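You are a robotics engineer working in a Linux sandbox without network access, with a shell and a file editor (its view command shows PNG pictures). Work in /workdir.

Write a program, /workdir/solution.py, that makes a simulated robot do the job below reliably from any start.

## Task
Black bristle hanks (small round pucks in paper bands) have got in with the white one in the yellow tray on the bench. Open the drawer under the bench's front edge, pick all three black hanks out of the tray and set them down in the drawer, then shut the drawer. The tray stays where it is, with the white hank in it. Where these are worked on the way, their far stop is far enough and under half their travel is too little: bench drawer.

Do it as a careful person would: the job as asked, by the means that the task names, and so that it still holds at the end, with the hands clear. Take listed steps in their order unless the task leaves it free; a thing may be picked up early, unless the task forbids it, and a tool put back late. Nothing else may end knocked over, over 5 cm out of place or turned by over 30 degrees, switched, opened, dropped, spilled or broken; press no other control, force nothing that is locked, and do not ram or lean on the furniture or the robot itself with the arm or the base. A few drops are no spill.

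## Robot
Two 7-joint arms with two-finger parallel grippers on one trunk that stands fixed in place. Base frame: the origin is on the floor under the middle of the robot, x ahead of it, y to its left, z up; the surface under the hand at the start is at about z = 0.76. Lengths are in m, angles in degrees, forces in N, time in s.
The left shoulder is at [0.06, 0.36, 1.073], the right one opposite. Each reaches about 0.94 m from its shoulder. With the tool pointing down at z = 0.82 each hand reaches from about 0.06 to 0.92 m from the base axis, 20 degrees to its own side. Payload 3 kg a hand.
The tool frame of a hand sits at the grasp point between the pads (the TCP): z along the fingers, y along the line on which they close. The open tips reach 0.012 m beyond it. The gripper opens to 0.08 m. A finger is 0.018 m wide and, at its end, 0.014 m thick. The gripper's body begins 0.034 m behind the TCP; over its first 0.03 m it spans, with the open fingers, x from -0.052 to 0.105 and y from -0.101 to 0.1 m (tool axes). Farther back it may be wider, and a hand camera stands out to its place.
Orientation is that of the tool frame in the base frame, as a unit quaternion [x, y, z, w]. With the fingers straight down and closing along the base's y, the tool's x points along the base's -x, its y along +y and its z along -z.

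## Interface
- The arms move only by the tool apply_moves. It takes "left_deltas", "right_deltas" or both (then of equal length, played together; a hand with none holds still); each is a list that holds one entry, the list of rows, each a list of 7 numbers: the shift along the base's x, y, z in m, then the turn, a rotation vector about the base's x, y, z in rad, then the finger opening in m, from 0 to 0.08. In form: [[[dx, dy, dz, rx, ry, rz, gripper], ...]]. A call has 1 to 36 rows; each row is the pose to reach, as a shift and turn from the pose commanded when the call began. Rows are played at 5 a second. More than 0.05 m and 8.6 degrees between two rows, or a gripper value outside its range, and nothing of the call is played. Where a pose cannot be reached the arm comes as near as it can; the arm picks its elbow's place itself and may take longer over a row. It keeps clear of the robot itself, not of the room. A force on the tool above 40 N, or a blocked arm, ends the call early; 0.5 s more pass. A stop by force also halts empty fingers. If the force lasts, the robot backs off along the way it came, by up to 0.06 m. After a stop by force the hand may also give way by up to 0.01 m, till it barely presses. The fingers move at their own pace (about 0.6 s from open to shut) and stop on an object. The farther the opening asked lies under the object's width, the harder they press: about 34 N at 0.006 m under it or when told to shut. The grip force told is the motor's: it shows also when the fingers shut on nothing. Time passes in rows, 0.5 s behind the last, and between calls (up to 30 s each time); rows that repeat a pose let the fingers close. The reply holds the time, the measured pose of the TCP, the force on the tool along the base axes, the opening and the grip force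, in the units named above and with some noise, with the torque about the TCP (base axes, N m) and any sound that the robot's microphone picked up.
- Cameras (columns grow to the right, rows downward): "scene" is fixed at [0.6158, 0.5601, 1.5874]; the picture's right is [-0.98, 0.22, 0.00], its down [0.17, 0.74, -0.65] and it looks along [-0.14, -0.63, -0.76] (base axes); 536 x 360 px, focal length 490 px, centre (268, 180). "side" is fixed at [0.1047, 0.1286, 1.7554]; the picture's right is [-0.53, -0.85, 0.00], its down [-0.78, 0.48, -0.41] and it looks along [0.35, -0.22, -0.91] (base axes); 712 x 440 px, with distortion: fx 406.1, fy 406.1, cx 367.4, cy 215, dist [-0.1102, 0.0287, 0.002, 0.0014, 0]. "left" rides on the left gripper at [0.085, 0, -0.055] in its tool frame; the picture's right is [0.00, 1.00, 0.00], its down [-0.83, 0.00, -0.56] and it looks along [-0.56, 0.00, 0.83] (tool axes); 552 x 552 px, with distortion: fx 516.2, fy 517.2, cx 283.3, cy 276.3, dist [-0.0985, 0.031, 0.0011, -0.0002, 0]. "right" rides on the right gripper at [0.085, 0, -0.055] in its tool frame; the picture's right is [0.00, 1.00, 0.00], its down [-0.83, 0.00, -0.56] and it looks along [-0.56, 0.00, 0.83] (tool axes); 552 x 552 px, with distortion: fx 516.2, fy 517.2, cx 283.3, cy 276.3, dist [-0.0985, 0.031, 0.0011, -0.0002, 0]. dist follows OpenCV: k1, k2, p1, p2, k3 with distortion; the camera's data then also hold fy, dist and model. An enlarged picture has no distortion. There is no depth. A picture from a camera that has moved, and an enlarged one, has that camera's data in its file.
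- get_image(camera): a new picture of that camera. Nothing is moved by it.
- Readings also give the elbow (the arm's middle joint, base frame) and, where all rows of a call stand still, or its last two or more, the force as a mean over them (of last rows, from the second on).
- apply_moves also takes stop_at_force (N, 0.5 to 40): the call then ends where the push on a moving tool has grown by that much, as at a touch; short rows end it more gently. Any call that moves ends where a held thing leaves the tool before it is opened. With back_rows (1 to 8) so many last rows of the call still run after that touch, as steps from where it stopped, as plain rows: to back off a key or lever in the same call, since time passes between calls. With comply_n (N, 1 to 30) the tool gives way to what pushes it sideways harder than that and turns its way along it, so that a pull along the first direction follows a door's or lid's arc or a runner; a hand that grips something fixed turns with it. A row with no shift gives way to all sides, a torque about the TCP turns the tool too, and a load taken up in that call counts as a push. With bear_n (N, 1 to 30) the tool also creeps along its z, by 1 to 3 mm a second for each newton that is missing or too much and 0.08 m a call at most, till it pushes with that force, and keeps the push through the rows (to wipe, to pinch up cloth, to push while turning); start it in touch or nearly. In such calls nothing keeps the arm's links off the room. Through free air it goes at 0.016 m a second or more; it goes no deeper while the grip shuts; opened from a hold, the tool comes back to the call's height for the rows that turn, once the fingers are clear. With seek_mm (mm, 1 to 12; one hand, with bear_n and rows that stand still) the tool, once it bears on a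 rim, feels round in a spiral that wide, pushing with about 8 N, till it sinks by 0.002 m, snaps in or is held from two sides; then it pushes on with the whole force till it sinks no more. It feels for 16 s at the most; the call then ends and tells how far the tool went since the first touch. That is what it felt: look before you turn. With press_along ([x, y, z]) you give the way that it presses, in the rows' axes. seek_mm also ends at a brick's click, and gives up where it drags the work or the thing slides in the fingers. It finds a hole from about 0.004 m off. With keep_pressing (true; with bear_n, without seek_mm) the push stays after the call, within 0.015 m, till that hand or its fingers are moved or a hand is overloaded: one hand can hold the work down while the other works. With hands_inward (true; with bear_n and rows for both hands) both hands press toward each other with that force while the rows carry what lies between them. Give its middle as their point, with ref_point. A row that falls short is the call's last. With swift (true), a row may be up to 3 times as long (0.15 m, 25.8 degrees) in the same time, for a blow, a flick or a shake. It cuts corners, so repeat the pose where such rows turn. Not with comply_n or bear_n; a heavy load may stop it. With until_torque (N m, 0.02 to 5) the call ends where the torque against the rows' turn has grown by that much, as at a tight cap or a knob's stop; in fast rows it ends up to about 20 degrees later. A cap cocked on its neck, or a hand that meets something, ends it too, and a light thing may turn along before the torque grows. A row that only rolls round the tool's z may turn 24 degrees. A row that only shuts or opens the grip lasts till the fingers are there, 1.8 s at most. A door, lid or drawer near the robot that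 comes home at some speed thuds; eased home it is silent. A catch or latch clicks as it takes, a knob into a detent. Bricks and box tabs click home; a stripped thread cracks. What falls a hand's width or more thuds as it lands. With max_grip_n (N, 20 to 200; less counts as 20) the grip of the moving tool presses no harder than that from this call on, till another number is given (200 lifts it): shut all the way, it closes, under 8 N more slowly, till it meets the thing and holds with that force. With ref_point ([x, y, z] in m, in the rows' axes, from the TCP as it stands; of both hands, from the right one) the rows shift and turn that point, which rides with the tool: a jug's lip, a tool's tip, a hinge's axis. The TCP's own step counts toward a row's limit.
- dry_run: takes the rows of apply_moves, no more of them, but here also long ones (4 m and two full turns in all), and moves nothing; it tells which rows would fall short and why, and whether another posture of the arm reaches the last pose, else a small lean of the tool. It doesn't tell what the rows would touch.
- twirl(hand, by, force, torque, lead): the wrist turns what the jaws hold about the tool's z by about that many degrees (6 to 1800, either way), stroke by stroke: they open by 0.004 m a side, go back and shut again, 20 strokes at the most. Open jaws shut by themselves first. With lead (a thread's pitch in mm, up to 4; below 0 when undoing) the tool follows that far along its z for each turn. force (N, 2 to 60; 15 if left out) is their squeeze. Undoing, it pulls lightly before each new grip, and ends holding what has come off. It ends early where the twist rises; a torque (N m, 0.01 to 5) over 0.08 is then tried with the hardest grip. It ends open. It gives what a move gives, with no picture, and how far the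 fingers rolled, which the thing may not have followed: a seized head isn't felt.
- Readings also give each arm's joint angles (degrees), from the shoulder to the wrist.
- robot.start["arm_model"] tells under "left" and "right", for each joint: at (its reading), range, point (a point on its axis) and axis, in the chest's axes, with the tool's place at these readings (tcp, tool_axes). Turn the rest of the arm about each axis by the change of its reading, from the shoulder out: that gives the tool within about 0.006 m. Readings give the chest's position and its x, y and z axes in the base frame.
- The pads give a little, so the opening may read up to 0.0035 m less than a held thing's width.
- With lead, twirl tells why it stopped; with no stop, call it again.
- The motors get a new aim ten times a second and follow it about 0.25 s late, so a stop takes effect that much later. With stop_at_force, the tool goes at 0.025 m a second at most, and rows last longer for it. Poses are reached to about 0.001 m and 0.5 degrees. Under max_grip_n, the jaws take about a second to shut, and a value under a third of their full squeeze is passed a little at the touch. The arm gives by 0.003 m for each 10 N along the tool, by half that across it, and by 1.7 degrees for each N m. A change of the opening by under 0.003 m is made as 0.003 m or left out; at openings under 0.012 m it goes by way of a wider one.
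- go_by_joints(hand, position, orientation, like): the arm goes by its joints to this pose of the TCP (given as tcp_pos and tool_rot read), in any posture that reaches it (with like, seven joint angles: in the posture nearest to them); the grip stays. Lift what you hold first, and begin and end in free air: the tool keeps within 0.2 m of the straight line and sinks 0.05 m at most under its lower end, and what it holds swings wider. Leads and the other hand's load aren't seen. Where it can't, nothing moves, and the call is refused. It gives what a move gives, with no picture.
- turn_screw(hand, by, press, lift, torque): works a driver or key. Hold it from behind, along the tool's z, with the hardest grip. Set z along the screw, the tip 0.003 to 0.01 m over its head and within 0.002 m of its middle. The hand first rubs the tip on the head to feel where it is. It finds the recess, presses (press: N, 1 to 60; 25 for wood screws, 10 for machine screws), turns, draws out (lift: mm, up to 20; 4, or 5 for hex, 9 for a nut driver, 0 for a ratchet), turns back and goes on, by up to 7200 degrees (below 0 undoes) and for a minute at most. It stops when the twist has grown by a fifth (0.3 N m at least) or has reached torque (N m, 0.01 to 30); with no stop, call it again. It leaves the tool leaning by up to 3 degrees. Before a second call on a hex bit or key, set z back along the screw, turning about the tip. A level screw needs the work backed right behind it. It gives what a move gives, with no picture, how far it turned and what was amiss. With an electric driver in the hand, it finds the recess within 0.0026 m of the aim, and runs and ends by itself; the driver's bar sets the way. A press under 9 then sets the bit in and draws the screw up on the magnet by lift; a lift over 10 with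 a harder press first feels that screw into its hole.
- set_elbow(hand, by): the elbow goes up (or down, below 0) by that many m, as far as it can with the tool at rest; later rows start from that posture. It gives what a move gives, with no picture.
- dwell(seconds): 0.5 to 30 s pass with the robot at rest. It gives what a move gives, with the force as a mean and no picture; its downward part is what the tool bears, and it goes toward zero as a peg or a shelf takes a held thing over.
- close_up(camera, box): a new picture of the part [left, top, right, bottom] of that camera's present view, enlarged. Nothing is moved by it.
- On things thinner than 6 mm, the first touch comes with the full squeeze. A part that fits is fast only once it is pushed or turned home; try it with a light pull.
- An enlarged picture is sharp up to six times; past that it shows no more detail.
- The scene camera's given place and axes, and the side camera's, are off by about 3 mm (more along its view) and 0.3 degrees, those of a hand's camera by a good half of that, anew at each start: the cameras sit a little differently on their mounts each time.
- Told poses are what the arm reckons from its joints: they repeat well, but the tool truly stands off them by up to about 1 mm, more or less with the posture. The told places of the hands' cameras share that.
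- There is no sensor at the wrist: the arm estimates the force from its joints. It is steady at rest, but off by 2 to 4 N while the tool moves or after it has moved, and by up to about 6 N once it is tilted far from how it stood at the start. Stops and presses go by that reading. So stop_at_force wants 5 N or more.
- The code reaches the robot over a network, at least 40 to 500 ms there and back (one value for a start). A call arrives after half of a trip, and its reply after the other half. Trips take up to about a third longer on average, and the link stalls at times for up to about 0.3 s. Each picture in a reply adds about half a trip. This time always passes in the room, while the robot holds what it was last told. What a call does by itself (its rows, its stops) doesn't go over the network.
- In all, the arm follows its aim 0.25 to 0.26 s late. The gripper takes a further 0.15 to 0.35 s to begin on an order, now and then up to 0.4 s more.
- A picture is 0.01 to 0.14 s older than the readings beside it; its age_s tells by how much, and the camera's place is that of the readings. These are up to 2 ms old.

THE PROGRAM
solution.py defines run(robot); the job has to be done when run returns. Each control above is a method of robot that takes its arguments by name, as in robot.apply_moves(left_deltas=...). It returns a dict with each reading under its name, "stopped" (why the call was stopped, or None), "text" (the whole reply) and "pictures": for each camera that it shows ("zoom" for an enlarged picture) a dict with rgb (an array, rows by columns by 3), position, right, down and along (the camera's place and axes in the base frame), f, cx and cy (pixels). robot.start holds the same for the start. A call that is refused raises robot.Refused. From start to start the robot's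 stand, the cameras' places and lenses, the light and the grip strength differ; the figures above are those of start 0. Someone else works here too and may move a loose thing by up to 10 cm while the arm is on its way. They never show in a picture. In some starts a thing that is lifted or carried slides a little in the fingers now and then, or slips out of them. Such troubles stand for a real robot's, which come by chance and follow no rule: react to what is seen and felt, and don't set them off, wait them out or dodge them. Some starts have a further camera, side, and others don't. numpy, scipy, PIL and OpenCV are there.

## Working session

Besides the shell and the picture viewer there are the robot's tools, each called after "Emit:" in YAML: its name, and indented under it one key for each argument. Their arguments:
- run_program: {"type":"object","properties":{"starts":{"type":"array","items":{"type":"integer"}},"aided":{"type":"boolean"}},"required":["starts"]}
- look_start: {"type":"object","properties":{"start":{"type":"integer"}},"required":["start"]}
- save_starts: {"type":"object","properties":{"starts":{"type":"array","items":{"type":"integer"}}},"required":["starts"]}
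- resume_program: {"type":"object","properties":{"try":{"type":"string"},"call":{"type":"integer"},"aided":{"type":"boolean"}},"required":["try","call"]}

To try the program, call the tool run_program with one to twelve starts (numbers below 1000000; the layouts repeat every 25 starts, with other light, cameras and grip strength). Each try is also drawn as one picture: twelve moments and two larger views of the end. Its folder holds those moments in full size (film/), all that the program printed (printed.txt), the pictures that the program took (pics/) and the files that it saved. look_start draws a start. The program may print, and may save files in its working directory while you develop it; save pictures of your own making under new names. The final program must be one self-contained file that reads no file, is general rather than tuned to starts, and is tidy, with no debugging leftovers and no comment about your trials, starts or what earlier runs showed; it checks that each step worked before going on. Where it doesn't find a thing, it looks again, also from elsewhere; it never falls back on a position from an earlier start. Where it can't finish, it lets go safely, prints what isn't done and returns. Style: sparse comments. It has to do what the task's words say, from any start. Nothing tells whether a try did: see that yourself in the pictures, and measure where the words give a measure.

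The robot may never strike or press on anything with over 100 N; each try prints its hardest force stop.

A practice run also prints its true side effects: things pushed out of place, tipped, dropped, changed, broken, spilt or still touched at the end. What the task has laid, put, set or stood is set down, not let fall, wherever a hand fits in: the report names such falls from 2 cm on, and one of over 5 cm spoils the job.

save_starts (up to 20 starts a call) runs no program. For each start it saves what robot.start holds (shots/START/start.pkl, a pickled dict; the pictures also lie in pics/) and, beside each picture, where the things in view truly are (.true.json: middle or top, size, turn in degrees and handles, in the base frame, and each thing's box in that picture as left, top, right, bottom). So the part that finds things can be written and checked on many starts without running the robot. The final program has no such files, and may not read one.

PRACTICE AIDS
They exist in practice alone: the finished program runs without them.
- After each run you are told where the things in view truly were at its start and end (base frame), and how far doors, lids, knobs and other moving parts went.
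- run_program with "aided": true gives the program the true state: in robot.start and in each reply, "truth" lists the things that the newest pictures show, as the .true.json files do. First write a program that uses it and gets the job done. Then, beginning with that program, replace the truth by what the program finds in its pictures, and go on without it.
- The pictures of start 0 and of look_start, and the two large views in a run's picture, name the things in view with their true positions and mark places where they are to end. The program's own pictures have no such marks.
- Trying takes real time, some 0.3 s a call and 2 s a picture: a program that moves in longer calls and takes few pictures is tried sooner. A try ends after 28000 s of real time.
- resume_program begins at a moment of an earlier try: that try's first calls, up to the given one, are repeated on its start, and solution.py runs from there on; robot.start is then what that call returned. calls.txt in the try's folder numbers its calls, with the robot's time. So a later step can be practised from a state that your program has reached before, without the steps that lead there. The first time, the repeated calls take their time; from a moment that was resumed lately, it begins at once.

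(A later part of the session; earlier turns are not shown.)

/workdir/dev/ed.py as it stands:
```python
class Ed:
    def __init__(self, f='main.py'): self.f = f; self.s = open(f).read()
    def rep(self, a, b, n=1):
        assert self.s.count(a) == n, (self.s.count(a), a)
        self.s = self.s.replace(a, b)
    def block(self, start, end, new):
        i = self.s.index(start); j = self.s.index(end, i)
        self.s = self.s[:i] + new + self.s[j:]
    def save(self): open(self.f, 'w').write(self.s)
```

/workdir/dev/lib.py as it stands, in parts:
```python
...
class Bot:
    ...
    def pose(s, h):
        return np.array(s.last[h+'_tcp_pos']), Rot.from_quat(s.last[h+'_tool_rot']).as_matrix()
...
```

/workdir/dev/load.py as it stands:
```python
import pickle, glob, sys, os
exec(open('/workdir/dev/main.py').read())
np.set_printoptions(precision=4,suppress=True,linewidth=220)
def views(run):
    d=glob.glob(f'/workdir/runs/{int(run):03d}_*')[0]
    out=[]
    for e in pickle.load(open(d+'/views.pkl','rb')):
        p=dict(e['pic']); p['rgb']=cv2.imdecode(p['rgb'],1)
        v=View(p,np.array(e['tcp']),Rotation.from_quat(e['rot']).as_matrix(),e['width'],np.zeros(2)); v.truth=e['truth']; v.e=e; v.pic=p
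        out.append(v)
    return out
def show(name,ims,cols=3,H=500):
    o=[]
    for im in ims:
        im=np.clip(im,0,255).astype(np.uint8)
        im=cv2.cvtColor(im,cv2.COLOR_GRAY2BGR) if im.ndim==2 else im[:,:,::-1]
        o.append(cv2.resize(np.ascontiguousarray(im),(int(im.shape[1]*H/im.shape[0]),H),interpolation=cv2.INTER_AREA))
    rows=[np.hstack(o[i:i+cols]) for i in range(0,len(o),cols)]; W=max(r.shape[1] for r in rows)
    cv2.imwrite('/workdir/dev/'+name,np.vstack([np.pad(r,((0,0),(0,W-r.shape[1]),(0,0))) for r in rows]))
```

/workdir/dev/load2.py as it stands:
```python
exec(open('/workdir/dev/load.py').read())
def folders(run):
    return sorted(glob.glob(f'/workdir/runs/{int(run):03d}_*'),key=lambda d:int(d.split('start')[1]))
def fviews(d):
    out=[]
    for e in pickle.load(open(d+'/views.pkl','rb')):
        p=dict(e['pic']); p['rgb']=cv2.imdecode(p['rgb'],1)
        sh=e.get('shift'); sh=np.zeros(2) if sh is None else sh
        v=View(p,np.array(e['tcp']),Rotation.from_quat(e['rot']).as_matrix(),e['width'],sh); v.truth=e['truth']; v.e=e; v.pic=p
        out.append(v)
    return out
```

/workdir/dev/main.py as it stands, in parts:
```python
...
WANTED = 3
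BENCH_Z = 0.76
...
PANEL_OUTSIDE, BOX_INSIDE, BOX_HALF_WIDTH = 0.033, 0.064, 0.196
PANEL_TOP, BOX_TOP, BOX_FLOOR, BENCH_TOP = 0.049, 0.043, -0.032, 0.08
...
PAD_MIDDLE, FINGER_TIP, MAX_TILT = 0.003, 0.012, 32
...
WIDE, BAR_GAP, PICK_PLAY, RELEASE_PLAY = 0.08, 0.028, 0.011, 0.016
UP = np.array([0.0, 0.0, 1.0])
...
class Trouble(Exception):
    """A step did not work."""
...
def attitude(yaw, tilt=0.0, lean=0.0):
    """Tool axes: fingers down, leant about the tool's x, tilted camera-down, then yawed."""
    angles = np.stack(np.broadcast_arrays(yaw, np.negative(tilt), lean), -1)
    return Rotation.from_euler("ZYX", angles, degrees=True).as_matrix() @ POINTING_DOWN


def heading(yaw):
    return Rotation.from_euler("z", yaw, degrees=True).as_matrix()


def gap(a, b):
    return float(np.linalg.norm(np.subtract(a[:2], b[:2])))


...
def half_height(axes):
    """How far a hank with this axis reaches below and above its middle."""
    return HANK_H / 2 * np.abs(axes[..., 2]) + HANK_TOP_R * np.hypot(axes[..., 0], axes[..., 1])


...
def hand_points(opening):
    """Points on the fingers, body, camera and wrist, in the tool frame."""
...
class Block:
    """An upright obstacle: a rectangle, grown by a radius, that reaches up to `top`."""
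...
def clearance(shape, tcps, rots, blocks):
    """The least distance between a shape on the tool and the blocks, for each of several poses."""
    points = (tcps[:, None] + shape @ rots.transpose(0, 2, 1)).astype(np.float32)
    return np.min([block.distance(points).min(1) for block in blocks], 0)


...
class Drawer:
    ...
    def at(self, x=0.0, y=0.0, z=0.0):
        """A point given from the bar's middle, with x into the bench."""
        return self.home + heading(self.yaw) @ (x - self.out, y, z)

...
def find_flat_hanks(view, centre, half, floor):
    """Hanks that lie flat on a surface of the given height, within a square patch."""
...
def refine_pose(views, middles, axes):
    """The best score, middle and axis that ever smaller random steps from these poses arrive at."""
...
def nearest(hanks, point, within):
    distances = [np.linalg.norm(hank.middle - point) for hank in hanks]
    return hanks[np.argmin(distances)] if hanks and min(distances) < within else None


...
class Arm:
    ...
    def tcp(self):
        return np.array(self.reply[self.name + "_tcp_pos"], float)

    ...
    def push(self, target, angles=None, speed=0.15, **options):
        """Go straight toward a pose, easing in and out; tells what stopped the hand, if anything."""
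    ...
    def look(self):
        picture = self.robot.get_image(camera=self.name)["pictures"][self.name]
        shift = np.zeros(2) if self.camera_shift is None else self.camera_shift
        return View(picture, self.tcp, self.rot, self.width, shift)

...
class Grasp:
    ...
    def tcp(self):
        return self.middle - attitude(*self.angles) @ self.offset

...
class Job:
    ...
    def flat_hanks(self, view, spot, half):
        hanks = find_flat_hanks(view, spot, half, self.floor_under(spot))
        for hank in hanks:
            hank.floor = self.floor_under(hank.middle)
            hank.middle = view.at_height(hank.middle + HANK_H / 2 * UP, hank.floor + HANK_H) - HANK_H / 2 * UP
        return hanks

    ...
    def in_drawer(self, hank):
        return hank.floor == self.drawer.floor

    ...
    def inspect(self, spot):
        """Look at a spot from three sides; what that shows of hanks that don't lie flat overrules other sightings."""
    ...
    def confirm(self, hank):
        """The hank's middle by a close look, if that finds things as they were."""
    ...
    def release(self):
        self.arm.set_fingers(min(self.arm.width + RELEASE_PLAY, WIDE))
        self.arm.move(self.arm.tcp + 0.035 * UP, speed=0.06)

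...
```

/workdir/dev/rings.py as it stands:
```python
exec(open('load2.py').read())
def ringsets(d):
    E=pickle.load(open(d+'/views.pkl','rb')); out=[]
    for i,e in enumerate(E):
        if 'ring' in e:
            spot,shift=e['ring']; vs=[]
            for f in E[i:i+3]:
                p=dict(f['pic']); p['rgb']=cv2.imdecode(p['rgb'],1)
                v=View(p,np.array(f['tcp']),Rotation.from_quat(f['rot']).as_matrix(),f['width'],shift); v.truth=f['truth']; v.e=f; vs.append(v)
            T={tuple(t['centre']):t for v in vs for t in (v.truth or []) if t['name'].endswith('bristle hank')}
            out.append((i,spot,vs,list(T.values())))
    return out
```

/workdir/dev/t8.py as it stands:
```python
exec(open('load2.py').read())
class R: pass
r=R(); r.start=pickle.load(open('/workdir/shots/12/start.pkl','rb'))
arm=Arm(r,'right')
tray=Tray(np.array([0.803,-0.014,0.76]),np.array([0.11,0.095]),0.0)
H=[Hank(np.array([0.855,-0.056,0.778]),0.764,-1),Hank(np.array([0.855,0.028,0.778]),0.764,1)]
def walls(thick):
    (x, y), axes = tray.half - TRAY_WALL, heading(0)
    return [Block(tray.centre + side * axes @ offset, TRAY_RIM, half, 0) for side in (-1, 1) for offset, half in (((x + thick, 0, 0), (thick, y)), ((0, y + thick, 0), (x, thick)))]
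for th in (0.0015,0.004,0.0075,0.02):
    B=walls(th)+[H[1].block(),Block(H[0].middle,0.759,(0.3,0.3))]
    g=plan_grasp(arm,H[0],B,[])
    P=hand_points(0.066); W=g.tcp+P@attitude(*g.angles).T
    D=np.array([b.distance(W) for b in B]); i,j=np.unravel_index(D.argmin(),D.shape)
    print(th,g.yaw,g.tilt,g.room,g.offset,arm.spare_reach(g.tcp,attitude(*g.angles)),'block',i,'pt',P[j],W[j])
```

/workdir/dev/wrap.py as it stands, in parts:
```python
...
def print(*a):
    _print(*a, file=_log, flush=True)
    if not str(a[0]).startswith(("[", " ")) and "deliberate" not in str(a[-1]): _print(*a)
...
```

```bash
cd /workdir/dev; sed -i 's/for th in (0.0015,0.004,0.0075,0.02)/for th in (0.0075,0.009,0.01,0.012,0.015)/' t8.py; python3 t8.py; sed -n '/def take_stock/,/def get_ready/p' main.py
```

```text
0.0075 65.0 28.0 0.00483881589025259 [0.0042 0.     0.0109] 0.008330353639865562 block 1 pt [ 0.0105 -0.06   -0.024 ] [ 0.9001 -0.1012  0.8059]
0.009 65.0 28.0 0.004838819149881601 [0.0042 0.     0.0109] 0.008330353639865562 block 1 pt [ 0.0105 -0.06   -0.024 ] [ 0.9001 -0.1012  0.8059]
0.01 65.0 28.0 0.004838814027607441 [0.0042 0.     0.0109] 0.008330353639865562 block 1 pt [ 0.0105 -0.06   -0.024 ] [ 0.9001 -0.1012  0.8059]
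0.012 65.0 28.0 0.004838817287236452 [0.0042 0.     0.0109] 0.008330353639865562 block 1 pt [ 0.0105 -0.06   -0.024 ] [ 0.9001 -0.1012  0.8059]
0.015 70.0 32.0 0.002779364585876465 [0.0048 0.     0.0106] 0.008006426808075284 block 1 pt [ 0.02  -0.066 -0.034] [ 0.9045 -0.1129  0.8078]
    def take_stock(self):
        """Find all hanks; look harder after a mishap, and while a black one is unaccounted for."""
        drawer = self.drawer
        view = self.see_drawer()
        if drawer.out < FULL_OUT - 0.035:
            self.open_drawer()
            view = self.see_drawer()
        self.clutter = find_clutter(view, drawer)
        self.hanks = [h for h in self.flat_hanks(view, drawer.at(0.17), 0.22) if drawer.holds(h.middle)]
        self.hanks += self.survey()
        spots = [self.tray.centre + (x, y, 0) for x, y in ((0, 0), (-0.15, 0), (-0.15, -0.18), (-0.15, 0.18))]
        spots += [drawer.at(0.16, y, BOX_FLOOR) for y in (-0.09, 0.09)]
        origin = self.tray.centre if self.mishap is None else self.mishap
        for spot in sorted(spots, key=lambda spot: gap(spot, origin)):
            if self.mishap is None and len(self.blacks) >= WANTED:
                break
            self.inspect(spot)
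            self.mishap = None
        print("   hanks", [(np.round(h.middle, 4).tolist(), round(float(h.contrast), 2), *([] if h.flat else [np.round(h.axis, 2).tolist()])) for h in self.hanks])  #DEV

    def inspect(self, spot):
        """Look at a spot from three sides; what that shows of hanks that don't lie flat overrules other sightings."""
        views = self.arm.look_round(spot)
        if not views:
            return
        print("   inspect", spot, len(self.robot.log) - 3); self.robot.log[-3]["ring"] = spot, self.arm.camera_shift  #DEV
        for hank in find_any_hanks(views, spot, 0.15):
            hank.settle(self.floor_under(hank.middle))
            print("      found", np.round(hank.middle, 4), np.round(hank.axis, 2), "score %.2f contrast %.2f" % (hank.score, hank.contrast))  #DEV
            twin = nearest(self.hanks, hank.middle, 0.008 if hank.flat else 0.025)
            if twin is None or not hank.flat:
                self.hanks = [h for h in self.hanks if h is not twin] + [hank]

    def choose_grasp(self):
        """The next hank and how to take it: strays first, then the nearest, with the arm at work if that will do."""
        loose = sorted((h for h in self.blacks if not self.stored(h)), key=lambda h: (h.flat, h.middle[0]))
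        arms = sorted(self.arms, key=lambda arm: arm is not self.arm)
        cramped = []
        for arm, hank, by_faces in product(arms, loose, (False, True)):
            inside = self.in_drawer(hank)
            if inside and (by_faces or sum(gap(pose.middle, hank.middle) < 0.025 for pose in self.failed) > 1):
                continue
            grasp = plan_grasp(arm, hank, self.obstacles(but=hank), self.failed, by_faces)
            if grasp and grasp.room > 0.003:
                return hank, grasp
            if grasp and not inside:
                cramped.append((hank, grasp))
        return max(cramped, key=lambda pair: pair[1].merit + 0.002 * (pair[1].arm is self.arm), default=(None, None))

    def confirm(self, hank):
        """The hank's middle by a close look, if that finds things as they were."""
        view = self.arm.look()
        close = self.flat_hanks(view, hank.middle, 0.12)
        if hank.flat:
            seen = nearest(close, hank.middle, 0.008)
            middle = seen.middle if seen and seen.contrast < 0.2 else None
        else:
            score, middle, _ = refine_pose([view], hank.middle[None], hank.axis[None])
            print("   confirm", round(score, 2), np.round(middle - hank.middle, 4))  #DEV
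            middle = hank.middle if score > 0.5 and gap(middle, hank.middle) < 0.01 else None
        unknown = [h for h in close if nearest(self.hanks, h.middle, 0.01) is None]
        if middle is None or (unknown and all(h.flat for h in self.hanks)):
            raise Trouble("the hanks are no longer as they were seen")
        return middle

    def pick(self, hank, grasp):
        arm = self.arm
        arm.travel(grasp.tcp + 0.07 * UP, grasp.angles, grasp.span + PICK_PLAY)
        grasp.middle = self.confirm(hank)
        arm.move(grasp.tcp + 0.045 * UP, grasp.angles)
        arm.move(grasp.tcp, grasp.angles, stop_at_force=9)
        if not -0.009 < arm.set_fingers(0.0, max_grip_n=35) - grasp.span < 0.005:
            raise Trouble("the fingers did not close on a hank")

    def nudge(self, hank):
        """Draw a hank out of a corner with the fingertips on its top."""
        arm = self.arm
        touch, angles, way = plan_nudge(arm, hank, self.obstacles(but=hank), self.nudges)
        self.nudges.append((hank.middle, way))
        arm.travel(touch + 0.02 * UP, angles, 0.0)
        if not arm.push(touch - 0.008 * UP, stop_at_force=5):
            raise Trouble("the fingertips met no hank")
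        arm.push(arm.tcp + way, speed=0.02, bear_n=4, press_along=[0, 0, -1])

    def carry(self, target, angles, **options):
        stopped = self.arm.push(target, angles, **options)
        if not self.arm.holding:
            raise Slip("the hank slipped out of the fingers")
        if stopped or np.linalg.norm(self.arm.tcp - target) > 0.005:
            raise Trouble(stopped or "the hand fell short")

    def set_down(self, grasp, place):
        """Carry the hank over everything to its place, lower it until it bears, and only then let go."""
        arm = self.arm
        height = max(TRAY_RIM, *(hank.peak for hank in self.hanks)) + 0.015 + max(grasp.sag, place.sag)
        self.carry(np.append(arm.tcp[:2], height), None, speed=0.08)
        self.carry(np.append(place.tcp[:2], height), place.angles)
        self.carry(place.tcp + 0.055 * UP, place.angles, speed=0.1)
        self.carry(place.tcp + 0.016 * UP, place.angles, stop_at_force=10)
        touched = arm.push(place.tcp - 0.016 * UP, place.angles, speed=0.008, stop_at_force=6)
        print("   touch at", np.round(arm.tcp - place.tcp, 4))  #DEV
        if not touched:
            raise Trouble("the hank met no floor")
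        self.release()

    def release(self):
        self.arm.set_fingers(min(self.arm.width + RELEASE_PLAY, WIDE))
        self.arm.move(self.arm.tcp + 0.035 * UP, speed=0.06)

    def move_hank(self, hank, grasp):
        """One try at one hank; where it can't be set down, it goes back to where it stood."""
        doing = grasp
        try:
            if grasp.room < 0.001:
                return self.nudge(hank)
            place = plan_set_down(grasp, self.drawer, self.obstacles(), self.failed)
            self.pick(hank, grasp)
            doing = place
            self.set_down(grasp, place)
            self.placed.append(place.middle - self.drawer.at())
        except Trouble as trouble:
            print("Moving a hank:", trouble)
            self.mishap = self.arm.tcp
            if not isinstance(trouble, Slip):
                self.failed.append(doing)
            if doing is not grasp and self.arm.holding:
                with suppress(Slip):
                    self.set_down(place, grasp)
            elif self.arm.holding:
                self.release()

    def move_hanks(self):
        for _ in range(6 * WANTED):
            self.take_stock()
            hank, grasp = self.choose_grasp()
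            if hank is None:
                break
            print("   grasp", np.round(hank.middle, 3), grasp.arm.name, grasp.yaw, grasp.tilt, grasp.span, "room %.4f" % grasp.room)  #DEV
            if grasp.arm is self.arm:
                self.move_hank(hank, grasp)
            else:
                self.use(grasp.arm)
        count = sum(map(self.in_drawer, self.blacks))
        if count < WANTED:
            raise Trouble(f"only {count} of {WANTED} are seen lying in the drawer")
        if not any(hank.floor == TRAY_FLOOR and not hank.black for hank in self.hanks):
            print("The white hank is not seen in the tray.")

    def get_ready(self):
```

```bash
cd /workdir/dev; python3 - <<'EOF'
from ed import Ed
e = Ed()
e.rep('heading(self.yaw), 0.02\n', 'heading(self.yaw), 0.01\n')
e.rep('''                Block(self.at(BOX_INSIDE - 0.02), z + BOX_TOP, (0.02, 0.21), self.yaw),
                *(Block(self.at(0.3, side * (BOX_HALF_WIDTH + 0.02)), z + BOX_TOP, (0.25, 0.02), self.yaw)''',
'''                Block(self.at(BOX_INSIDE - 0.012), z + BOX_TOP, (0.012, 0.21), self.yaw),
                *(Block(self.at(0.3, side * (BOX_HALF_WIDTH + 0.012)), z + BOX_TOP, (0.25, 0.012), self.yaw)''')
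e.rep('''        level = np.abs((np.degrees(np.arctan2(axes[:, 0], axes[:, 2])) + 90) % 180 - 90)
''', '''        level = np.abs((np.degrees(np.arctan2(axes[:, 0], axes[:, 2])) + 45) % 90 - 45)
''')
e.rep(' & (askew < 0.2) & (level < MAX_TILT + 45)', ' & (askew < 0.2)')
e.rep('''    """The same hold, with the hank as flat as may be, at a roomy place in the drawer that leaves its middle free."""
    arm, tilts = grasp.arm, np.arange(-MAX_TILT, MAX_TILT + 1.0)
    heights = half_height(attitude(0, tilts) @ grasp.axis)
    flattest = (heights + 5e-5 * np.abs(tilts)).argmin()
    tilt, height = tilts[flattest], heights[flattest]
''', '''    """The same hold, tilted so that the hank stands firm, at a roomy place that leaves the drawer's middle free."""
    arm, tilts = grasp.arm, np.arange(-MAX_TILT, MAX_TILT + 1.0)
    axes = attitude(0, tilts) @ grasp.axis
    firmest = (np.abs(axes[:, 0] * axes[:, 2]) + 1e-3 * np.abs(tilts)).argmin()
    tilt, height = tilts[firmest], half_height(axes[firmest])
''')
e.rep('''        self.mishap = None

    def use''', '''        self.mishap = None
        self.in_doubt = False

    def use''')
e.rep('''            if self.mishap is None and len(self.blacks) >= WANTED:
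                break
            self.inspect(spot)
            self.mishap = None
''', '''            if len(self.blacks) >= WANTED and not self.in_doubt:
                break
            self.inspect(spot)
            self.in_doubt = False
''')
e.rep('''        """It lies flat where one was set down."""
        return hank.flat and any(gap(hank.middle, self.drawer.at() + spot) < 0.025 for spot in self.placed)
''', '''        """A hank that has fallen into the drawer is still to be set down properly, unless that keeps failing."""
        set_down = any(gap(hank.middle, self.drawer.at() + spot) < 0.025 for spot in self.placed)
        given_up = sum(gap(hank.middle, pose.middle) < 0.025 for pose in self.failed) > 1
        return self.in_drawer(hank) and (self.mishap is None or set_down or given_up)
''')
e.rep('''            inside = self.in_drawer(hank)
            if inside and (by_faces or sum(gap(pose.middle, hank.middle) < 0.025 for pose in self.failed) > 1):
                continue
''', '')
e.rep('if grasp and not inside:', 'if grasp and not self.in_drawer(hank):')
e.block('    def confirm', '    def pick', '''    def confirm(self, hank, grasp):
        """The hank's middle by a close look, if it is still there and nothing new is in the way."""
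        view = self.arm.look()
        close = self.flat_hanks(view, hank.middle, 0.12)
        if hank.flat:
            seen = nearest(close, hank.middle, 0.008)
            middle = seen.middle if seen and seen.contrast < 0.2 else None
            print("   confirm flat", seen and round(float(seen.contrast), 2))  #DEV
        else:
            score, middle, _ = refine_pose([view], hank.middle[None], hank.axis[None])
            print("   confirm", round(score, 2), np.round(middle - hank.middle, 4))  #DEV
            middle = hank.middle if score > 0.5 and gap(middle, hank.middle) < 0.01 else None
        new = [h.block() for h in close if nearest(self.hanks, h.middle, 0.01) is None]
        hand = hand_points(grasp.span + PICK_PLAY)
        if middle is None or (new and clearance(hand, grasp.tcp[None], attitude(*grasp.angles)[None], new) < 0):
            raise Trouble("the hanks are no longer as they were seen")
        return middle

''')
e.rep('self.confirm(hank)', 'self.confirm(hank, grasp)')
e.rep('''        touched = arm.push(place.tcp - 0.016 * UP, place.angles, speed=0.008, stop_at_force=6)
        print("   touch at", np.round(arm.tcp - place.tcp, 4))  #DEV
        if not touched:
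            raise Trouble("the hank met no floor")
        self.release()
''', '''        if self.mishap is not None:
            # A fallen hank may be upside down, and then bearing on the floor would push its band off.
            arm.push(place.tcp + 0.003 * UP, place.angles, speed=0.008, stop_at_force=6)
        elif not arm.push(place.tcp - 0.016 * UP, place.angles, speed=0.008, stop_at_force=6):
            raise Trouble("the hank met no floor")
        print("   touch at", np.round(arm.tcp - place.tcp, 4))  #DEV
        self.release()
''')
e.rep('            self.mishap = self.arm.tcp\n', '            self.mishap, self.in_doubt = self.arm.tcp, True\n')
e.save()
EOF
cat > t9.py <<'EOF'
exec(open('load2.py').read())
import multiprocessing as mp
def job(d):
    out=[]
    try: V=fviews(d)
    except Exception: return out
    for v in V:
        T=[t for t in (v.truth or []) if t['name'].endswith('bristle hank') and t['centre'][2]<0.7 and (t['tilt']<5 or t['tilt']>175)]
        if not T: continue
        if len(out)>60: break
        for h in find_flat_hanks(v,np.array([0.5,T[0]['centre'][1],0.648]),0.22,0.648):
            for t in T:
                if gap(h.middle,t['centre'])<0.015: out.append((t['name'][:5],float(h.contrast),round(v.eye[2],2),d[-12:],t['centre']))
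    return out
with mp.Pool(2) as p: R=sum(p.map(job,sum((folders(r) for r in (10,11,16,17)),[])),[])
for n in ('black','brist'):
    F=sorted([r for r in R if r[0]==n],key=lambda r:r[1]); print(n,len(F)); print(F[:4]); print(F[-4:])
EOF
time python3 t9.py
```

```text
black 402
[('black', -1.199307918548584, np.float64(1.1), '/016_start42', [0.585, -0.159, 0.662]), ('black', -1.01662015914917, np.float64(1.07), '/016_start45', [0.483, -0.037, 0.662]), ('black', -1.012803554534912, np.float64(0.97), '/011_start32', [0.497, 0.016, 0.662]), ('black', -1.0068001747131348, np.float64(1.1), '/010_start26', [0.529, 0.105, 0.662])]
[('black', -0.37423181533813477, np.float64(0.96), '/017_start42', [0.473, -0.159, 0.662]), ('black', -0.3638944625854492, np.float64(0.96), '/017_start42', [0.473, -0.159, 0.662]), ('black', -0.3571009635925293, np.float64(0.96), '/017_start42', [0.473, -0.159, 0.662]), ('black', -0.350492000579834, np.float64(0.96), '/017_start42', [0.473, -0.159, 0.662])]
brist 479
[('brist', -0.12734556198120117, np.float64(0.97), '/017_start43', [0.558, -0.01, 0.662]), ('brist', -0.1248769760131836, np.float64(0.97), '/017_start43', [0.558, -0.01, 0.662]), ('brist', -0.11845731735229492, np.float64(0.97), '/017_start45', [0.558, -0.01, 0.662]), ('brist', -0.11749267578125, np.float64(0.97), '/017_start43', [0.558, 0.13, 0.662])]
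[('brist', 0.4257841110229492, np.float64(0.97), '/017_start42', [0.507, 0.08, 0.662]), ('brist', 0.42647886276245117, np.float64(0.97), '/017_start42', [0.507, 0.08, 0.662]), ('brist', 0.43213319778442383, np.float64(0.97), '/017_start42', [0.507, 0.08, 0.662]), ('brist', 0.4526939392089844, np.float64(1.1), '/010_start17', [0.508, 0.08, 0.662])]
real	0m36.293s
user	0m53.373s
sys	0m7.852s
```

```bash
cd /workdir/dev; python3 - <<'EOF'
from ed import Ed
e = Ed()
e.rep('''        return self.contrast < -0.08
''', '''        """Even a white hank looks dim in the drawer's shade."""
        return self.contrast < (-0.08 if self.floor >= BENCH_Z else -0.24)
''')
e.save()
EOF
time python3 t7.py 17 | cut -c1-170 | tail -42
```

```text
odd black start41 51 [-0.078 -0.044  0.031] 90 (np.float64(0.55), -0.77, array([-4.5,  0.1, -0.4]), 43) 0
odd black start41 57 [-0.077 -0.044  0.031] 90 (np.float64(0.84), -1.02, array([-0.2,  0.5,  3.3]), 89) 0
odd black start41 60 [ 0.073 -0.044  0.031] 90 (np.float64(0.82), -1.78, array([0.1, 0.2, 2.9]), 85) 0
odd black start41 72 [-0.077 -0.044  0.031] 90 (np.float64(0.83), -1.07, array([ 0.3, -0.1,  1.9]), 89) 0
odd black start41 84 [-0.077 -0.044  0.031] 90 (np.float64(0.84), -1.04, array([-0.6,  1.1,  3.8]), 90) 0
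odd black start41 94 [-0.078 -0.031  0.031] 90 (np.float64(0.85), -1.04, array([0.6, 1.1, 2.1]), 90) 0
odd black start42 14 [-0.026 -0.04   0.046] 0 (np.float64(0.9), -0.54, array([-0.2,  1.1,  1.1]), 2) 0
odd black start42 61 [-0.034 -0.045  0.034] 64 (np.float64(0.92), -1.11, array([ 0. ,  2.2, -0. ]), 61) 0
odd black start42 66 [-0.044 -0.025  0.031] 90 (np.float64(0.85), -1.4, array([-1.9,  2.7,  3.2]), 86) 0
odd black start42 84 [-0.039 -0.015  0.027] 90 (np.float64(0.81), -1.04, array([0.1, 1.4, 3.4]), 89) 0
odd black start43 20 [0.086 0.054 0.031] 90 (np.float64(0.77), -1.41, array([ 0.6, -0.5,  1. ]), 89) 0
odd black start43 41 [-0.037 -0.045  0.026] 90 (np.float64(0.78), -1.01, array([1.8, 1.1, 2.7]), 89) 0
odd black start43 47 [-0.036 -0.045  0.026] 90 (np.float64(0.78), -0.99, array([1.6, 0.6, 3.3]), 88) 0
odd black start43 53 [-0.045 -0.045  0.031] 90 (np.float64(0.81), -0.91, array([1.2, 0.2, 2.4]), 89) 0
odd black start43 56 [ 0.105 -0.045  0.031] 90 (np.float64(0.83), -1.25, array([-0.9,  0.5,  2.8]), 90) 0
odd black start43 68 [-0.037 -0.045  0.026] 90 (np.float64(0.76), -0.95, array([2. , 0.9, 3.2]), 88) 0
odd black start43 86 [-0.036 -0.015  0.027] 90 (np.float64(0.82), -1.08, array([0.5, 0.4, 3. ]), 88) 0
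odd black start43 89 [-0.037 -0.045  0.026] 90 (np.float64(0.75), -0.99, array([1.9, 1.4, 3.4]), 89) 0
odd black start43 110 [-0.037 -0.045  0.026] 90 (np.float64(0.76), -0.96, array([1.9, 1.3, 3.4]), 89) 0
odd black start43 131 [-0.036 -0.045  0.026] 90 (np.float64(0.77), -0.97, array([1.8, 1.2, 3.8]), 89) 0
odd black start43 140 [-0.036 -0.045  0.026] 90 (np.float64(0.77), -0.96, array([1.8, 1. , 3.7]), 88) 0
odd black start43 161 [-0.037 -0.045  0.026] 90 (np.float64(0.77), -0.95, array([1.5, 1.3, 3.4]), 88) 0
odd black start44 32 [-0.018  0.068  0.027] 90 (np.float64(0.73), -0.66, array([0.4, 0.5, 0.9]), 90) 0
odd black start45 47 [-0.041 -0.003  0.031] 90 (np.float64(0.81), -1.29, array([0.1, 1.4, 2.9]), 90) 0
odd black start45 68 [-0.036  0.015  0.027] 90 (np.float64(0.78), -0.97, array([3.3, 0.5, 2.7]), 85) 0
odd black start51 27 [-0.043  0.012  0.031] 90 (np.float64(0.82), -1.05, array([0.8, 1.4, 2.8]), 90) 0
odd black start51 45 [ 0.005 -0.015  0.026] 90 (np.float64(0.78), -0.85, array([-0.1,  0.6,  3.9]), 88) 0
odd black start51 57 [-0.011 -0.039  0.027] 90 (np.float64(0.76), -0.79, array([ 0.1, -0.2,  2.8]), 90) 0
odd black start51 63 [-0.014  0.039  0.031] 90 (np.float64(0.83), -1.22, array([0.9, 1.3, 3.5]), 88) 0
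odd black start51 75 [ 0.005 -0.015  0.026] 90 (np.float64(0.77), -0.84, array([-0.6,  1. ,  4.6]), 87) 0
odd black start51 93 [ 0.005 -0.015  0.026] 90 (np.float64(0.78), -0.82, array([-0.6,  1.3,  4.4]), 88) 0
black flat 59 found 59 score [0.56  0.828 0.91 ] contrast [-0.92 -0.71 -0.45] maxerr [2.6 2.3 2.9] tilt 10
  missed []
brist flat 44 found 44 score [0.88 0.89 0.93] contrast [0.14 0.25 0.48] maxerr [1.6 1.2 3.5] tilt 4
  missed []
false 7
false  start41 112 [0.507 0.08  0.663] [-0.01  0.02  1.  ] (np.float64(0.92), 0.33) 0
false  start41 66 [ 0.517 -0.131  0.663] [-0.07 -0.05  1.  ] (np.float64(0.89), -0.6) 0
false  start41 66 [ 0.432 -0.145  0.659] [ 0.03 -0.    1.  ] (np.float64(0.88), -0.48) 0
false  start41 112 [0.493 0.004 0.664] [-0.02 -0.01  1.  ] (np.float64(0.87), -0.73) 0
false  start41 112 [ 0.434 -0.085  0.678] [1.   0.07 0.02] (np.float64(0.75), -0.97) 0
false  start41 112 [ 0.512 -0.145  0.662] [0.06 0.03 1.  ] (np.float64(0.69), -0.54) 0
real	5m11.572s
user	10m1.877s
sys	0m2.360s
```

```bash
cd /workdir/dev; cat main.py exp3.py wrap.py > ../solution.py; python3 -m py_compile ../solution.py
```

```text
(no output)
```

Emit:
run_program:
  starts: [42,44,46,47,48,49,54]
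  aided: true

```text
start 42: the program ran to its end; ended at 970 s after 322 calls; force stops 0; side effects: black hank was dropped, not set down; picture: runs/018_start42/film.png
truly, at the start (base frame, m): bench drawer middle [0.708, -0.07, 0.669], slid to 0.0 (shut 0.0, open 0.25); black bristle hank middle [0.755, -0.056, 0.778], turned -90.0 degrees; black bristle hank middle [0.755, 0.028, 0.778], turned -90.0 degrees; black bristle hank middle [0.855, -0.056, 0.778], turned -90.0 degrees; paper band middle [0.755, 0.028, 0.778], turned -90.0 degrees; paper band middle [0.755, -0.056, 0.778], turned -90.0 degrees; yellow hank tray middle [0.803, -0.014, 0.782], turned -90.0 degrees; dotted arm cloth middle [0.91, -0.292, 0.766], its own corners [[0.847, -0.159, 0.763], [0.875, -0.431, 0.763], [0.88, -0.432, 0.769], [0.853, -0.161, 0.769]], 53% lying open; bristle hank middle [0.855, 0.028, 0.778], turned -90.0 degrees; paper band middle [0.855, 0.028, 0.778], turned -90.0 degrees; bristle hank middle [0.9, 0.322, 0.774], turned -20.0 degrees; paper band middle [0.9, 0.322, 0.774], turned -20.0 degrees; paper band middle [0.855, -0.056, 0.778], turned -90.0 degrees
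truly, at the end (base frame, m): bench drawer middle [0.708, -0.07, 0.669], slid to -0.0 (shut 0.0, open 0.25); black bristle hank middle [0.811, -0.015, 0.662], turned -90.0 degrees; black bristle hank middle [0.68, -0.163, 0.675], turned -71.0 degrees; black bristle hank middle [0.748, -0.143, 0.675], turned -85.0 degrees
truly, parts that move: bench drawer slides from 0 (shut) to 250 (open) mm: 0 at the start, 0 to 244.1 on the way, -0 at the end; blue rod lock knob turns from 0 (shut) to 120 (open) degrees: -0 at the start, -0 to -0 on the way, -0 at the end; taped feeder weight slides from 50 (shut) to 158 (open) mm: 49.4 at the start, 49.4 to 49.4 on the way, 49.4 at the end; black feeder lever turns from 0 (shut) to 8 (open) degrees: -0 at the start, -0 to -0 on the way, -0 at the end; picker slide slides from 0 (shut) to 22 (open) mm: -0 at the start, -0 to -0 on the way, -0 at the end; white clamp lever turns from 0 (shut) to 60 (open) degrees: 0 at the start, 0 to 0 on the way, 0 at the end
Moving a hank: stopped in row 5 (right hand): the held thing left the tool; the commanded pose is now the measured one
cpu 150.8

start 44: the program ran to its end; ended at 495 s after 187 calls; force stops 0; side effects: black hank was dropped, not set down; picture: runs/018_start44/film.png
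truly, at the start (base frame, m): bench drawer middle [0.708, -0.07, 0.669], slid to 0.0 (shut 0.0, open 0.25); black bristle hank middle [0.755, -0.056, 0.778], turned -90.0 degrees; black bristle hank middle [0.755, 0.028, 0.778], turned -90.0 degrees; black bristle hank middle [0.855, -0.056, 0.778], turned -90.0 degrees; paper band middle [0.755, 0.028, 0.778], turned -90.0 degrees; paper band middle [0.755, -0.056, 0.778], turned -90.0 degrees
truly, at the end (base frame, m): bench drawer middle [0.708, -0.07, 0.669], slid to -0.0 (shut 0.0, open 0.25); black bristle hank middle [0.679, -0.204, 0.675], turned -177.0 degrees; black bristle hank middle [0.817, -0.107, 0.662], turned -83.0 degrees; black bristle hank middle [0.663, 0.065, 0.675], turned -175.0 degrees
truly, parts that move: bench drawer slides from 0 (shut) to 250 (open) mm: 0 at the start, 0 to 242.8 on the way, -0 at the end; black feeder lever turns from 0 (shut) to 8 (open) degrees: -0 at the start, -0 to -0 on the way, -0 at the end; picker slide slides from 0 (shut) to 22 (open) mm: -0 at the start, -0 to -0 on the way, -0 at the end; white clamp lever turns from 0 (shut) to 60 (open) degrees: 0 at the start, 0 to 0 on the way, 0 at the end
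cpu 47.0

start 46: the program ran to its end; ended at 1189 s after 370 calls; force stops 0; side effects: none; picture: runs/018_start46/film.png
truly, at the start (base frame, m): bench drawer middle [0.658, -0.02, 0.669], slid to 0.0 (shut 0.0, open 0.25); black bristle hank middle [0.705, -0.006, 0.778], turned -90.0 degrees; black bristle hank middle [0.705, 0.078, 0.778], turned -90.0 degrees; black bristle hank middle [0.805, -0.006, 0.778], turned -90.0 degrees; paper band middle [0.705, 0.078, 0.778], turned -90.0 degrees; paper band middle [0.705, -0.006, 0.778], turned -90.0 degrees; yellow hank tray middle [0.753, 0.036, 0.782], turned -90.0 degrees; bristle hank middle [0.805, 0.078, 0.778], turned -90.0 degrees; paper band middle [0.805, 0.078, 0.778], turned -90.0 degrees; dotted arm cloth middle [0.86, -0.242, 0.766], its own corners [[0.797, -0.109, 0.763], [0.825, -0.381, 0.763], [0.83, -0.382, 0.769], [0.803, -0.111, 0.769]], 53% lying open; blue rod lock knob middle [0.969, 0.314, 0.996], turned to -0.0 degrees (shut 0.0, open 120.0); black feeder lever middle [0.922, 0.314, 0.831], turned to -0.0 degrees (shut 0.0, open 8.0); bristle hank middle [0.85, 0.372, 0.774], turned -20.0 degrees; paper band middle [0.85, 0.372, 0.774], turned -20.0 degrees; paper band middle [0.805, -0.006, 0.778], turned -90.0 degrees; taped feeder weight middle [0.995, 0.265, 1.162], slid to 0.0494 (shut 0.05, open 0.158)
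truly, at the end (base frame, m): bench drawer middle [0.658, -0.02, 0.669], slid to 0.0002 (shut 0.0, open 0.25); black bristle hank middle [0.622, 0.055, 0.675], turned 94.0 degrees; black bristle hank middle [0.629, -0.097, 0.675], turned 4.0 degrees; black bristle hank middle [0.696, 0.039, 0.675], turned 5.0 degrees
truly, parts that move: bench drawer slides from 0 (shut) to 250 (open) mm: 0 at the start, 0 to 244.6 on the way, 0.2 at the end; blue rod lock knob turns from 0 (shut) to 120 (open) degrees: -0 at the start, -0 to -0 on the way, -0 at the end; black feeder lever turns from 0 (shut) to 8 (open) degrees: -0 at the start, -0 to -0 on the way, -0 at the end; taped feeder weight slides from 50 (shut) to 158 (open) mm: 49.4 at the start, 49.4 to 49.4 on the way, 49.4 at the end; picker slide slides from 0 (shut) to 22 (open) mm: -0 at the start, -0 to -0 on the way, -0 at the end; white clamp lever turns from 0 (shut) to 60 (open) degrees: 0 at the start, 0 to 0 on the way, 0 at the end; clamp jaw slides from 0 (shut) to 8 (open) mm: 0 at the start, 0 to 0 on the way, 0 at the end
cpu 182.2

start 47: the program ran to its end; ended at 226 s after 81 calls; force stops 0; side effects: none; picture: runs/018_start47/film.png
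truly, at the start (base frame, m): bench drawer middle [0.658, -0.02, 0.669], slid to 0.0 (shut 0.0, open 0.25); black bristle hank middle [0.705, -0.006, 0.778], turned -90.0 degrees; black bristle hank middle [0.705, 0.078, 0.778], turned -90.0 degrees; black bristle hank middle [0.805, -0.006, 0.778], turned -90.0 degrees; paper band middle [0.705, 0.078, 0.778], turned -90.0 degrees; bristle hank middle [0.85, 0.372, 0.774], turned -20.0 degrees; paper band middle [0.85, 0.372, 0.774], turned -20.0 degrees; blue rod lock knob middle [0.969, 0.314, 0.996], turned to -0.0 degrees (shut 0.0, open 120.0); black feeder lever middle [0.922, 0.314, 0.831], turned to -0.0 degrees (shut 0.0, open 8.0); bristle hank middle [0.868, 0.435, 0.774], turned -90.0 degrees; paper band middle [0.868, 0.435, 0.774], turned -90.0 degrees; bristle hank middle [0.805, 0.078, 0.778], turned -90.0 degrees; paper band middle [0.805, 0.078, 0.778], turned -90.0 degrees; paper band middle [0.705, -0.006, 0.778], turned -90.0 degrees; yellow hank tray middle [0.753, 0.036, 0.782], turned -90.0 degrees; taped feeder weight middle [0.995, 0.265, 1.162], slid to 0.0494 (shut 0.05, open 0.158)
truly, at the end (base frame, m): bench drawer middle [0.658, -0.02, 0.669], slid to 0.0 (shut 0.0, open 0.25); black bristle hank middle [0.705, -0.006, 0.778], turned -90.0 degrees; black bristle hank middle [0.708, -0.114, 0.662], turned -170.0 degrees; black bristle hank middle [0.805, -0.006, 0.778], turned -90.0 degrees
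truly, parts that move: bench drawer slides from 0 (shut) to 250 (open) mm: 0 at the start, 0 to 244 on the way, 0 at the end; blue rod lock knob turns from 0 (shut) to 120 (open) degrees: -0 at the start, -0 to -0 on the way, -0 at the end; black feeder lever turns from 0 (shut) to 8 (open) degrees: -0 at the start, -0 to -0 on the way, -0 at the end; taped feeder weight slides from 50 (shut) to 158 (open) mm: 49.4 at the start, 49.4 to 49.4 on the way, 49.4 at the end; picker slide slides from 0 (shut) to 22 (open) mm: -0 at the start, -0 to -0 on the way, -0 at the end
Not done: moving all black hanks into the drawer: a move was refused: row 1 steps farther than a row can; nothing moved.
cpu 2.1

start 48: the program ran to its end; ended at 1517 s after 513 calls; force stops 0; side effects: none; picture: runs/018_start48/film.png
truly, at the start (base frame, m): bench drawer middle [0.658, -0.02, 0.669], slid to 0.0 (shut 0.0, open 0.25); black bristle hank middle [0.705, -0.006, 0.778], turned -90.0 degrees; black bristle hank middle [0.705, 0.078, 0.778], turned -90.0 degrees; black bristle hank middle [0.805, -0.006, 0.778], turned -90.0 degrees; paper band middle [0.705, 0.078, 0.778], turned -90.0 degrees; paper band middle [0.705, -0.006, 0.778], turned -90.0 degrees; bristle hank middle [0.85, 0.372, 0.774], turned -20.0 degrees; paper band middle [0.85, 0.372, 0.774], turned -20.0 degrees; black feeder lever middle [0.922, 0.314, 0.831], turned to -0.0 degrees (shut 0.0, open 8.0); bristle hank middle [0.805, 0.078, 0.778], turned -90.0 degrees; paper band middle [0.805, 0.078, 0.778], turned -90.0 degrees; bristle hank middle [0.868, 0.435, 0.774], turned -90.0 degrees; paper band middle [0.868, 0.435, 0.774], turned -90.0 degrees; yellow hank tray middle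 [0.753, 0.036, 0.782], turned -90.0 degrees; blue rod lock knob middle [0.969, 0.314, 0.996], turned to -0.0 degrees (shut 0.0, open 120.0); dotted arm cloth middle [0.86, -0.242, 0.766], its own corners [[0.797, -0.109, 0.763], [0.825, -0.381, 0.763], [0.83, -0.382, 0.769], [0.803, -0.111, 0.769]], 53% lying open
truly, at the end (base frame, m): bench drawer middle [0.658, -0.02, 0.669], slid to -0.0 (shut 0.0, open 0.25); black bristle hank middle [0.677, -0.094, 0.675], turned -85.0 degrees; black bristle hank middle [0.617, -0.154, 0.675], turned -174.0 degrees; black bristle hank middle [0.658, 0.056, 0.675], turned 35.0 degrees
truly, parts that move: bench drawer slides from 0 (shut) to 250 (open) mm: 0 at the start, 0 to 242.9 on the way, -0 at the end; black feeder lever turns from 0 (shut) to 8 (open) degrees: -0 at the start, -0 to -0 on the way, -0 at the end; blue rod lock knob turns from 0 (shut) to 120 (open) degrees: -0 at the start, -0 to -0 on the way, -0 at the end; taped feeder weight slides from 50 (shut) to 158 (open) mm: 49.4 at the start, 49.4 to 49.4 on the way, 49.4 at the end; picker slide slides from 0 (shut) to 22 (open) mm: -0 at the start, -0 to -0 on the way, -0 at the end; white clamp lever turns from 0 (shut) to 60 (open) degrees: 0 at the start, 0 to 0 on the way, 0 at the end; clamp jaw slides from 0 (shut) to 8 (open) mm: 0 at the start, 0 to 0 on the way, 0 at the end
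cpu 272.7

start 49: the program ran to its end; ended at 826 s after 292 calls; force stops 0; side effects: none; picture: runs/018_start49/film.png
truly, at the start (base frame, m): bench drawer middle [0.658, -0.02, 0.669], slid to 0.0 (shut 0.0, open 0.25); black bristle hank middle [0.705, -0.006, 0.778], turned -90.0 degrees; black bristle hank middle [0.705, 0.078, 0.778], turned -90.0 degrees; black bristle hank middle [0.805, -0.006, 0.778], turned -90.0 degrees; paper band middle [0.705, 0.078, 0.778], turned -90.0 degrees; paper band middle [0.705, -0.006, 0.778], turned -90.0 degrees; yellow hank tray middle [0.753, 0.036, 0.782], turned -90.0 degrees; bristle hank middle [0.805, 0.078, 0.778], turned -90.0 degrees; paper band middle [0.805, 0.078, 0.778], turned -90.0 degrees; paper band middle [0.805, -0.006, 0.778], turned -90.0 degrees; dotted arm cloth middle [0.86, -0.242, 0.766], its own corners [[0.797, -0.109, 0.763], [0.825, -0.381, 0.763], [0.83, -0.382, 0.769], [0.803, -0.111, 0.769]], 53% lying open; blue rod lock knob middle [0.969, 0.314, 0.996], turned to -0.0 degrees (shut 0.0, open 120.0)
truly, at the end (base frame, m): bench drawer middle [0.658, -0.02, 0.669], slid to 0.0 (shut 0.0, open 0.25); black bristle hank middle [0.665, 0.038, 0.675], turned 50.0 degrees; black bristle hank middle [0.673, -0.097, 0.675], turned -83.0 degrees; black bristle hank middle [0.764, 0.148, 0.675], turned -115.0 degrees
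truly, parts that move: bench drawer slides from 0 (shut) to 250 (open) mm: 0 at the start, 0 to 243.5 on the way, 0 at the end; blue rod lock knob turns from 0 (shut) to 120 (open) degrees: -0 at the start, -0 to -0 on the way, -0 at the end; taped feeder weight slides from 50 (shut) to 158 (open) mm: 49.4 at the start, 49.4 to 49.4 on the way, 49.4 at the end; black feeder lever turns from 0 (shut) to 8 (open) degrees: -0 at the start, -0 to -0 on the way, -0 at the end; picker slide slides from 0 (shut) to 22 (open) mm: -0 at the start, -0 to -0 on the way, -0 at the end; white clamp lever turns from 0 (shut) to 60 (open) degrees: 0 at the start, 0 to 0 on the way, 0 at the end; clamp jaw slides from 0 (shut) to 8 (open) mm: 0 at the start, 0 to 0 on the way, 0 at the end
cpu 122.4

start 54: the program ran to its end; ended at 1020 s after 333 calls; force stops 0; side effects: none; picture: runs/018_start54/film.png
truly, at the start (base frame, m): bench drawer middle [0.658, 0.03, 0.669], slid to 0.0 (shut 0.0, open 0.25); black bristle hank middle [0.705, 0.044, 0.778], turned -90.0 degrees; black bristle hank middle [0.705, 0.128, 0.778], turned -90.0 degrees; black bristle hank middle [0.805, 0.044, 0.778], turned -90.0 degrees; paper band middle [0.705, 0.128, 0.778], turned -90.0 degrees; paper band middle [0.705, 0.044, 0.778], turned -90.0 degrees; yellow hank tray middle [0.753, 0.086, 0.782], turned -90.0 degrees; paper band middle [0.805, 0.044, 0.778], turned -90.0 degrees; bristle hank middle [0.805, 0.128, 0.778], turned -90.0 degrees; paper band middle [0.805, 0.128, 0.778], turned -90.0 degrees; dotted arm cloth middle [0.86, -0.192, 0.766], its own corners [[0.797, -0.059, 0.763], [0.825, -0.331, 0.763], [0.83, -0.332, 0.769], [0.803, -0.061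, 0.769]], 53% lying open
truly, at the end (base frame, m): bench drawer middle [0.658, 0.03, 0.669], slid to 0.0 (shut 0.0, open 0.25); black bristle hank middle [0.662, -0.046, 0.662], turned -131.0 degrees; black bristle hank middle [0.662, 0.103, 0.674], turned -65.0 degrees; black bristle hank middle [0.825, -0.032, 0.675], turned -20.0 degrees
truly, parts that move: bench drawer slides from 0 (shut) to 250 (open) mm: 0 at the start, 0 to 244 on the way, 0 at the end; blue rod lock knob turns from 0 (shut) to 120 (open) degrees: -0 at the start, -0 to -0 on the way, -0 at the end; taped feeder weight slides from 50 (shut) to 158 (open) mm: 49.4 at the start, 49.4 to 49.4 on the way, 49.4 at the end; black feeder lever turns from 0 (shut) to 8 (open) degrees: -0 at the start, -0 to -0 on the way, -0 at the end; picker slide slides from 0 (shut) to 22 (open) mm: -0 at the start, -0 to -0 on the way, -0 at the end; white clamp lever turns from 0 (shut) to 60 (open) degrees: 0 at the start, 0 to 0 on the way, 0 at the end; clamp jaw slides from 0 (shut) to 8 (open) mm: 0 at the start, 0 to 0 on the way, 0 at the end
Not done: moving all black hanks into the drawer: only 2 of 3 are seen lying in the drawer.
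cpu 155.2
```

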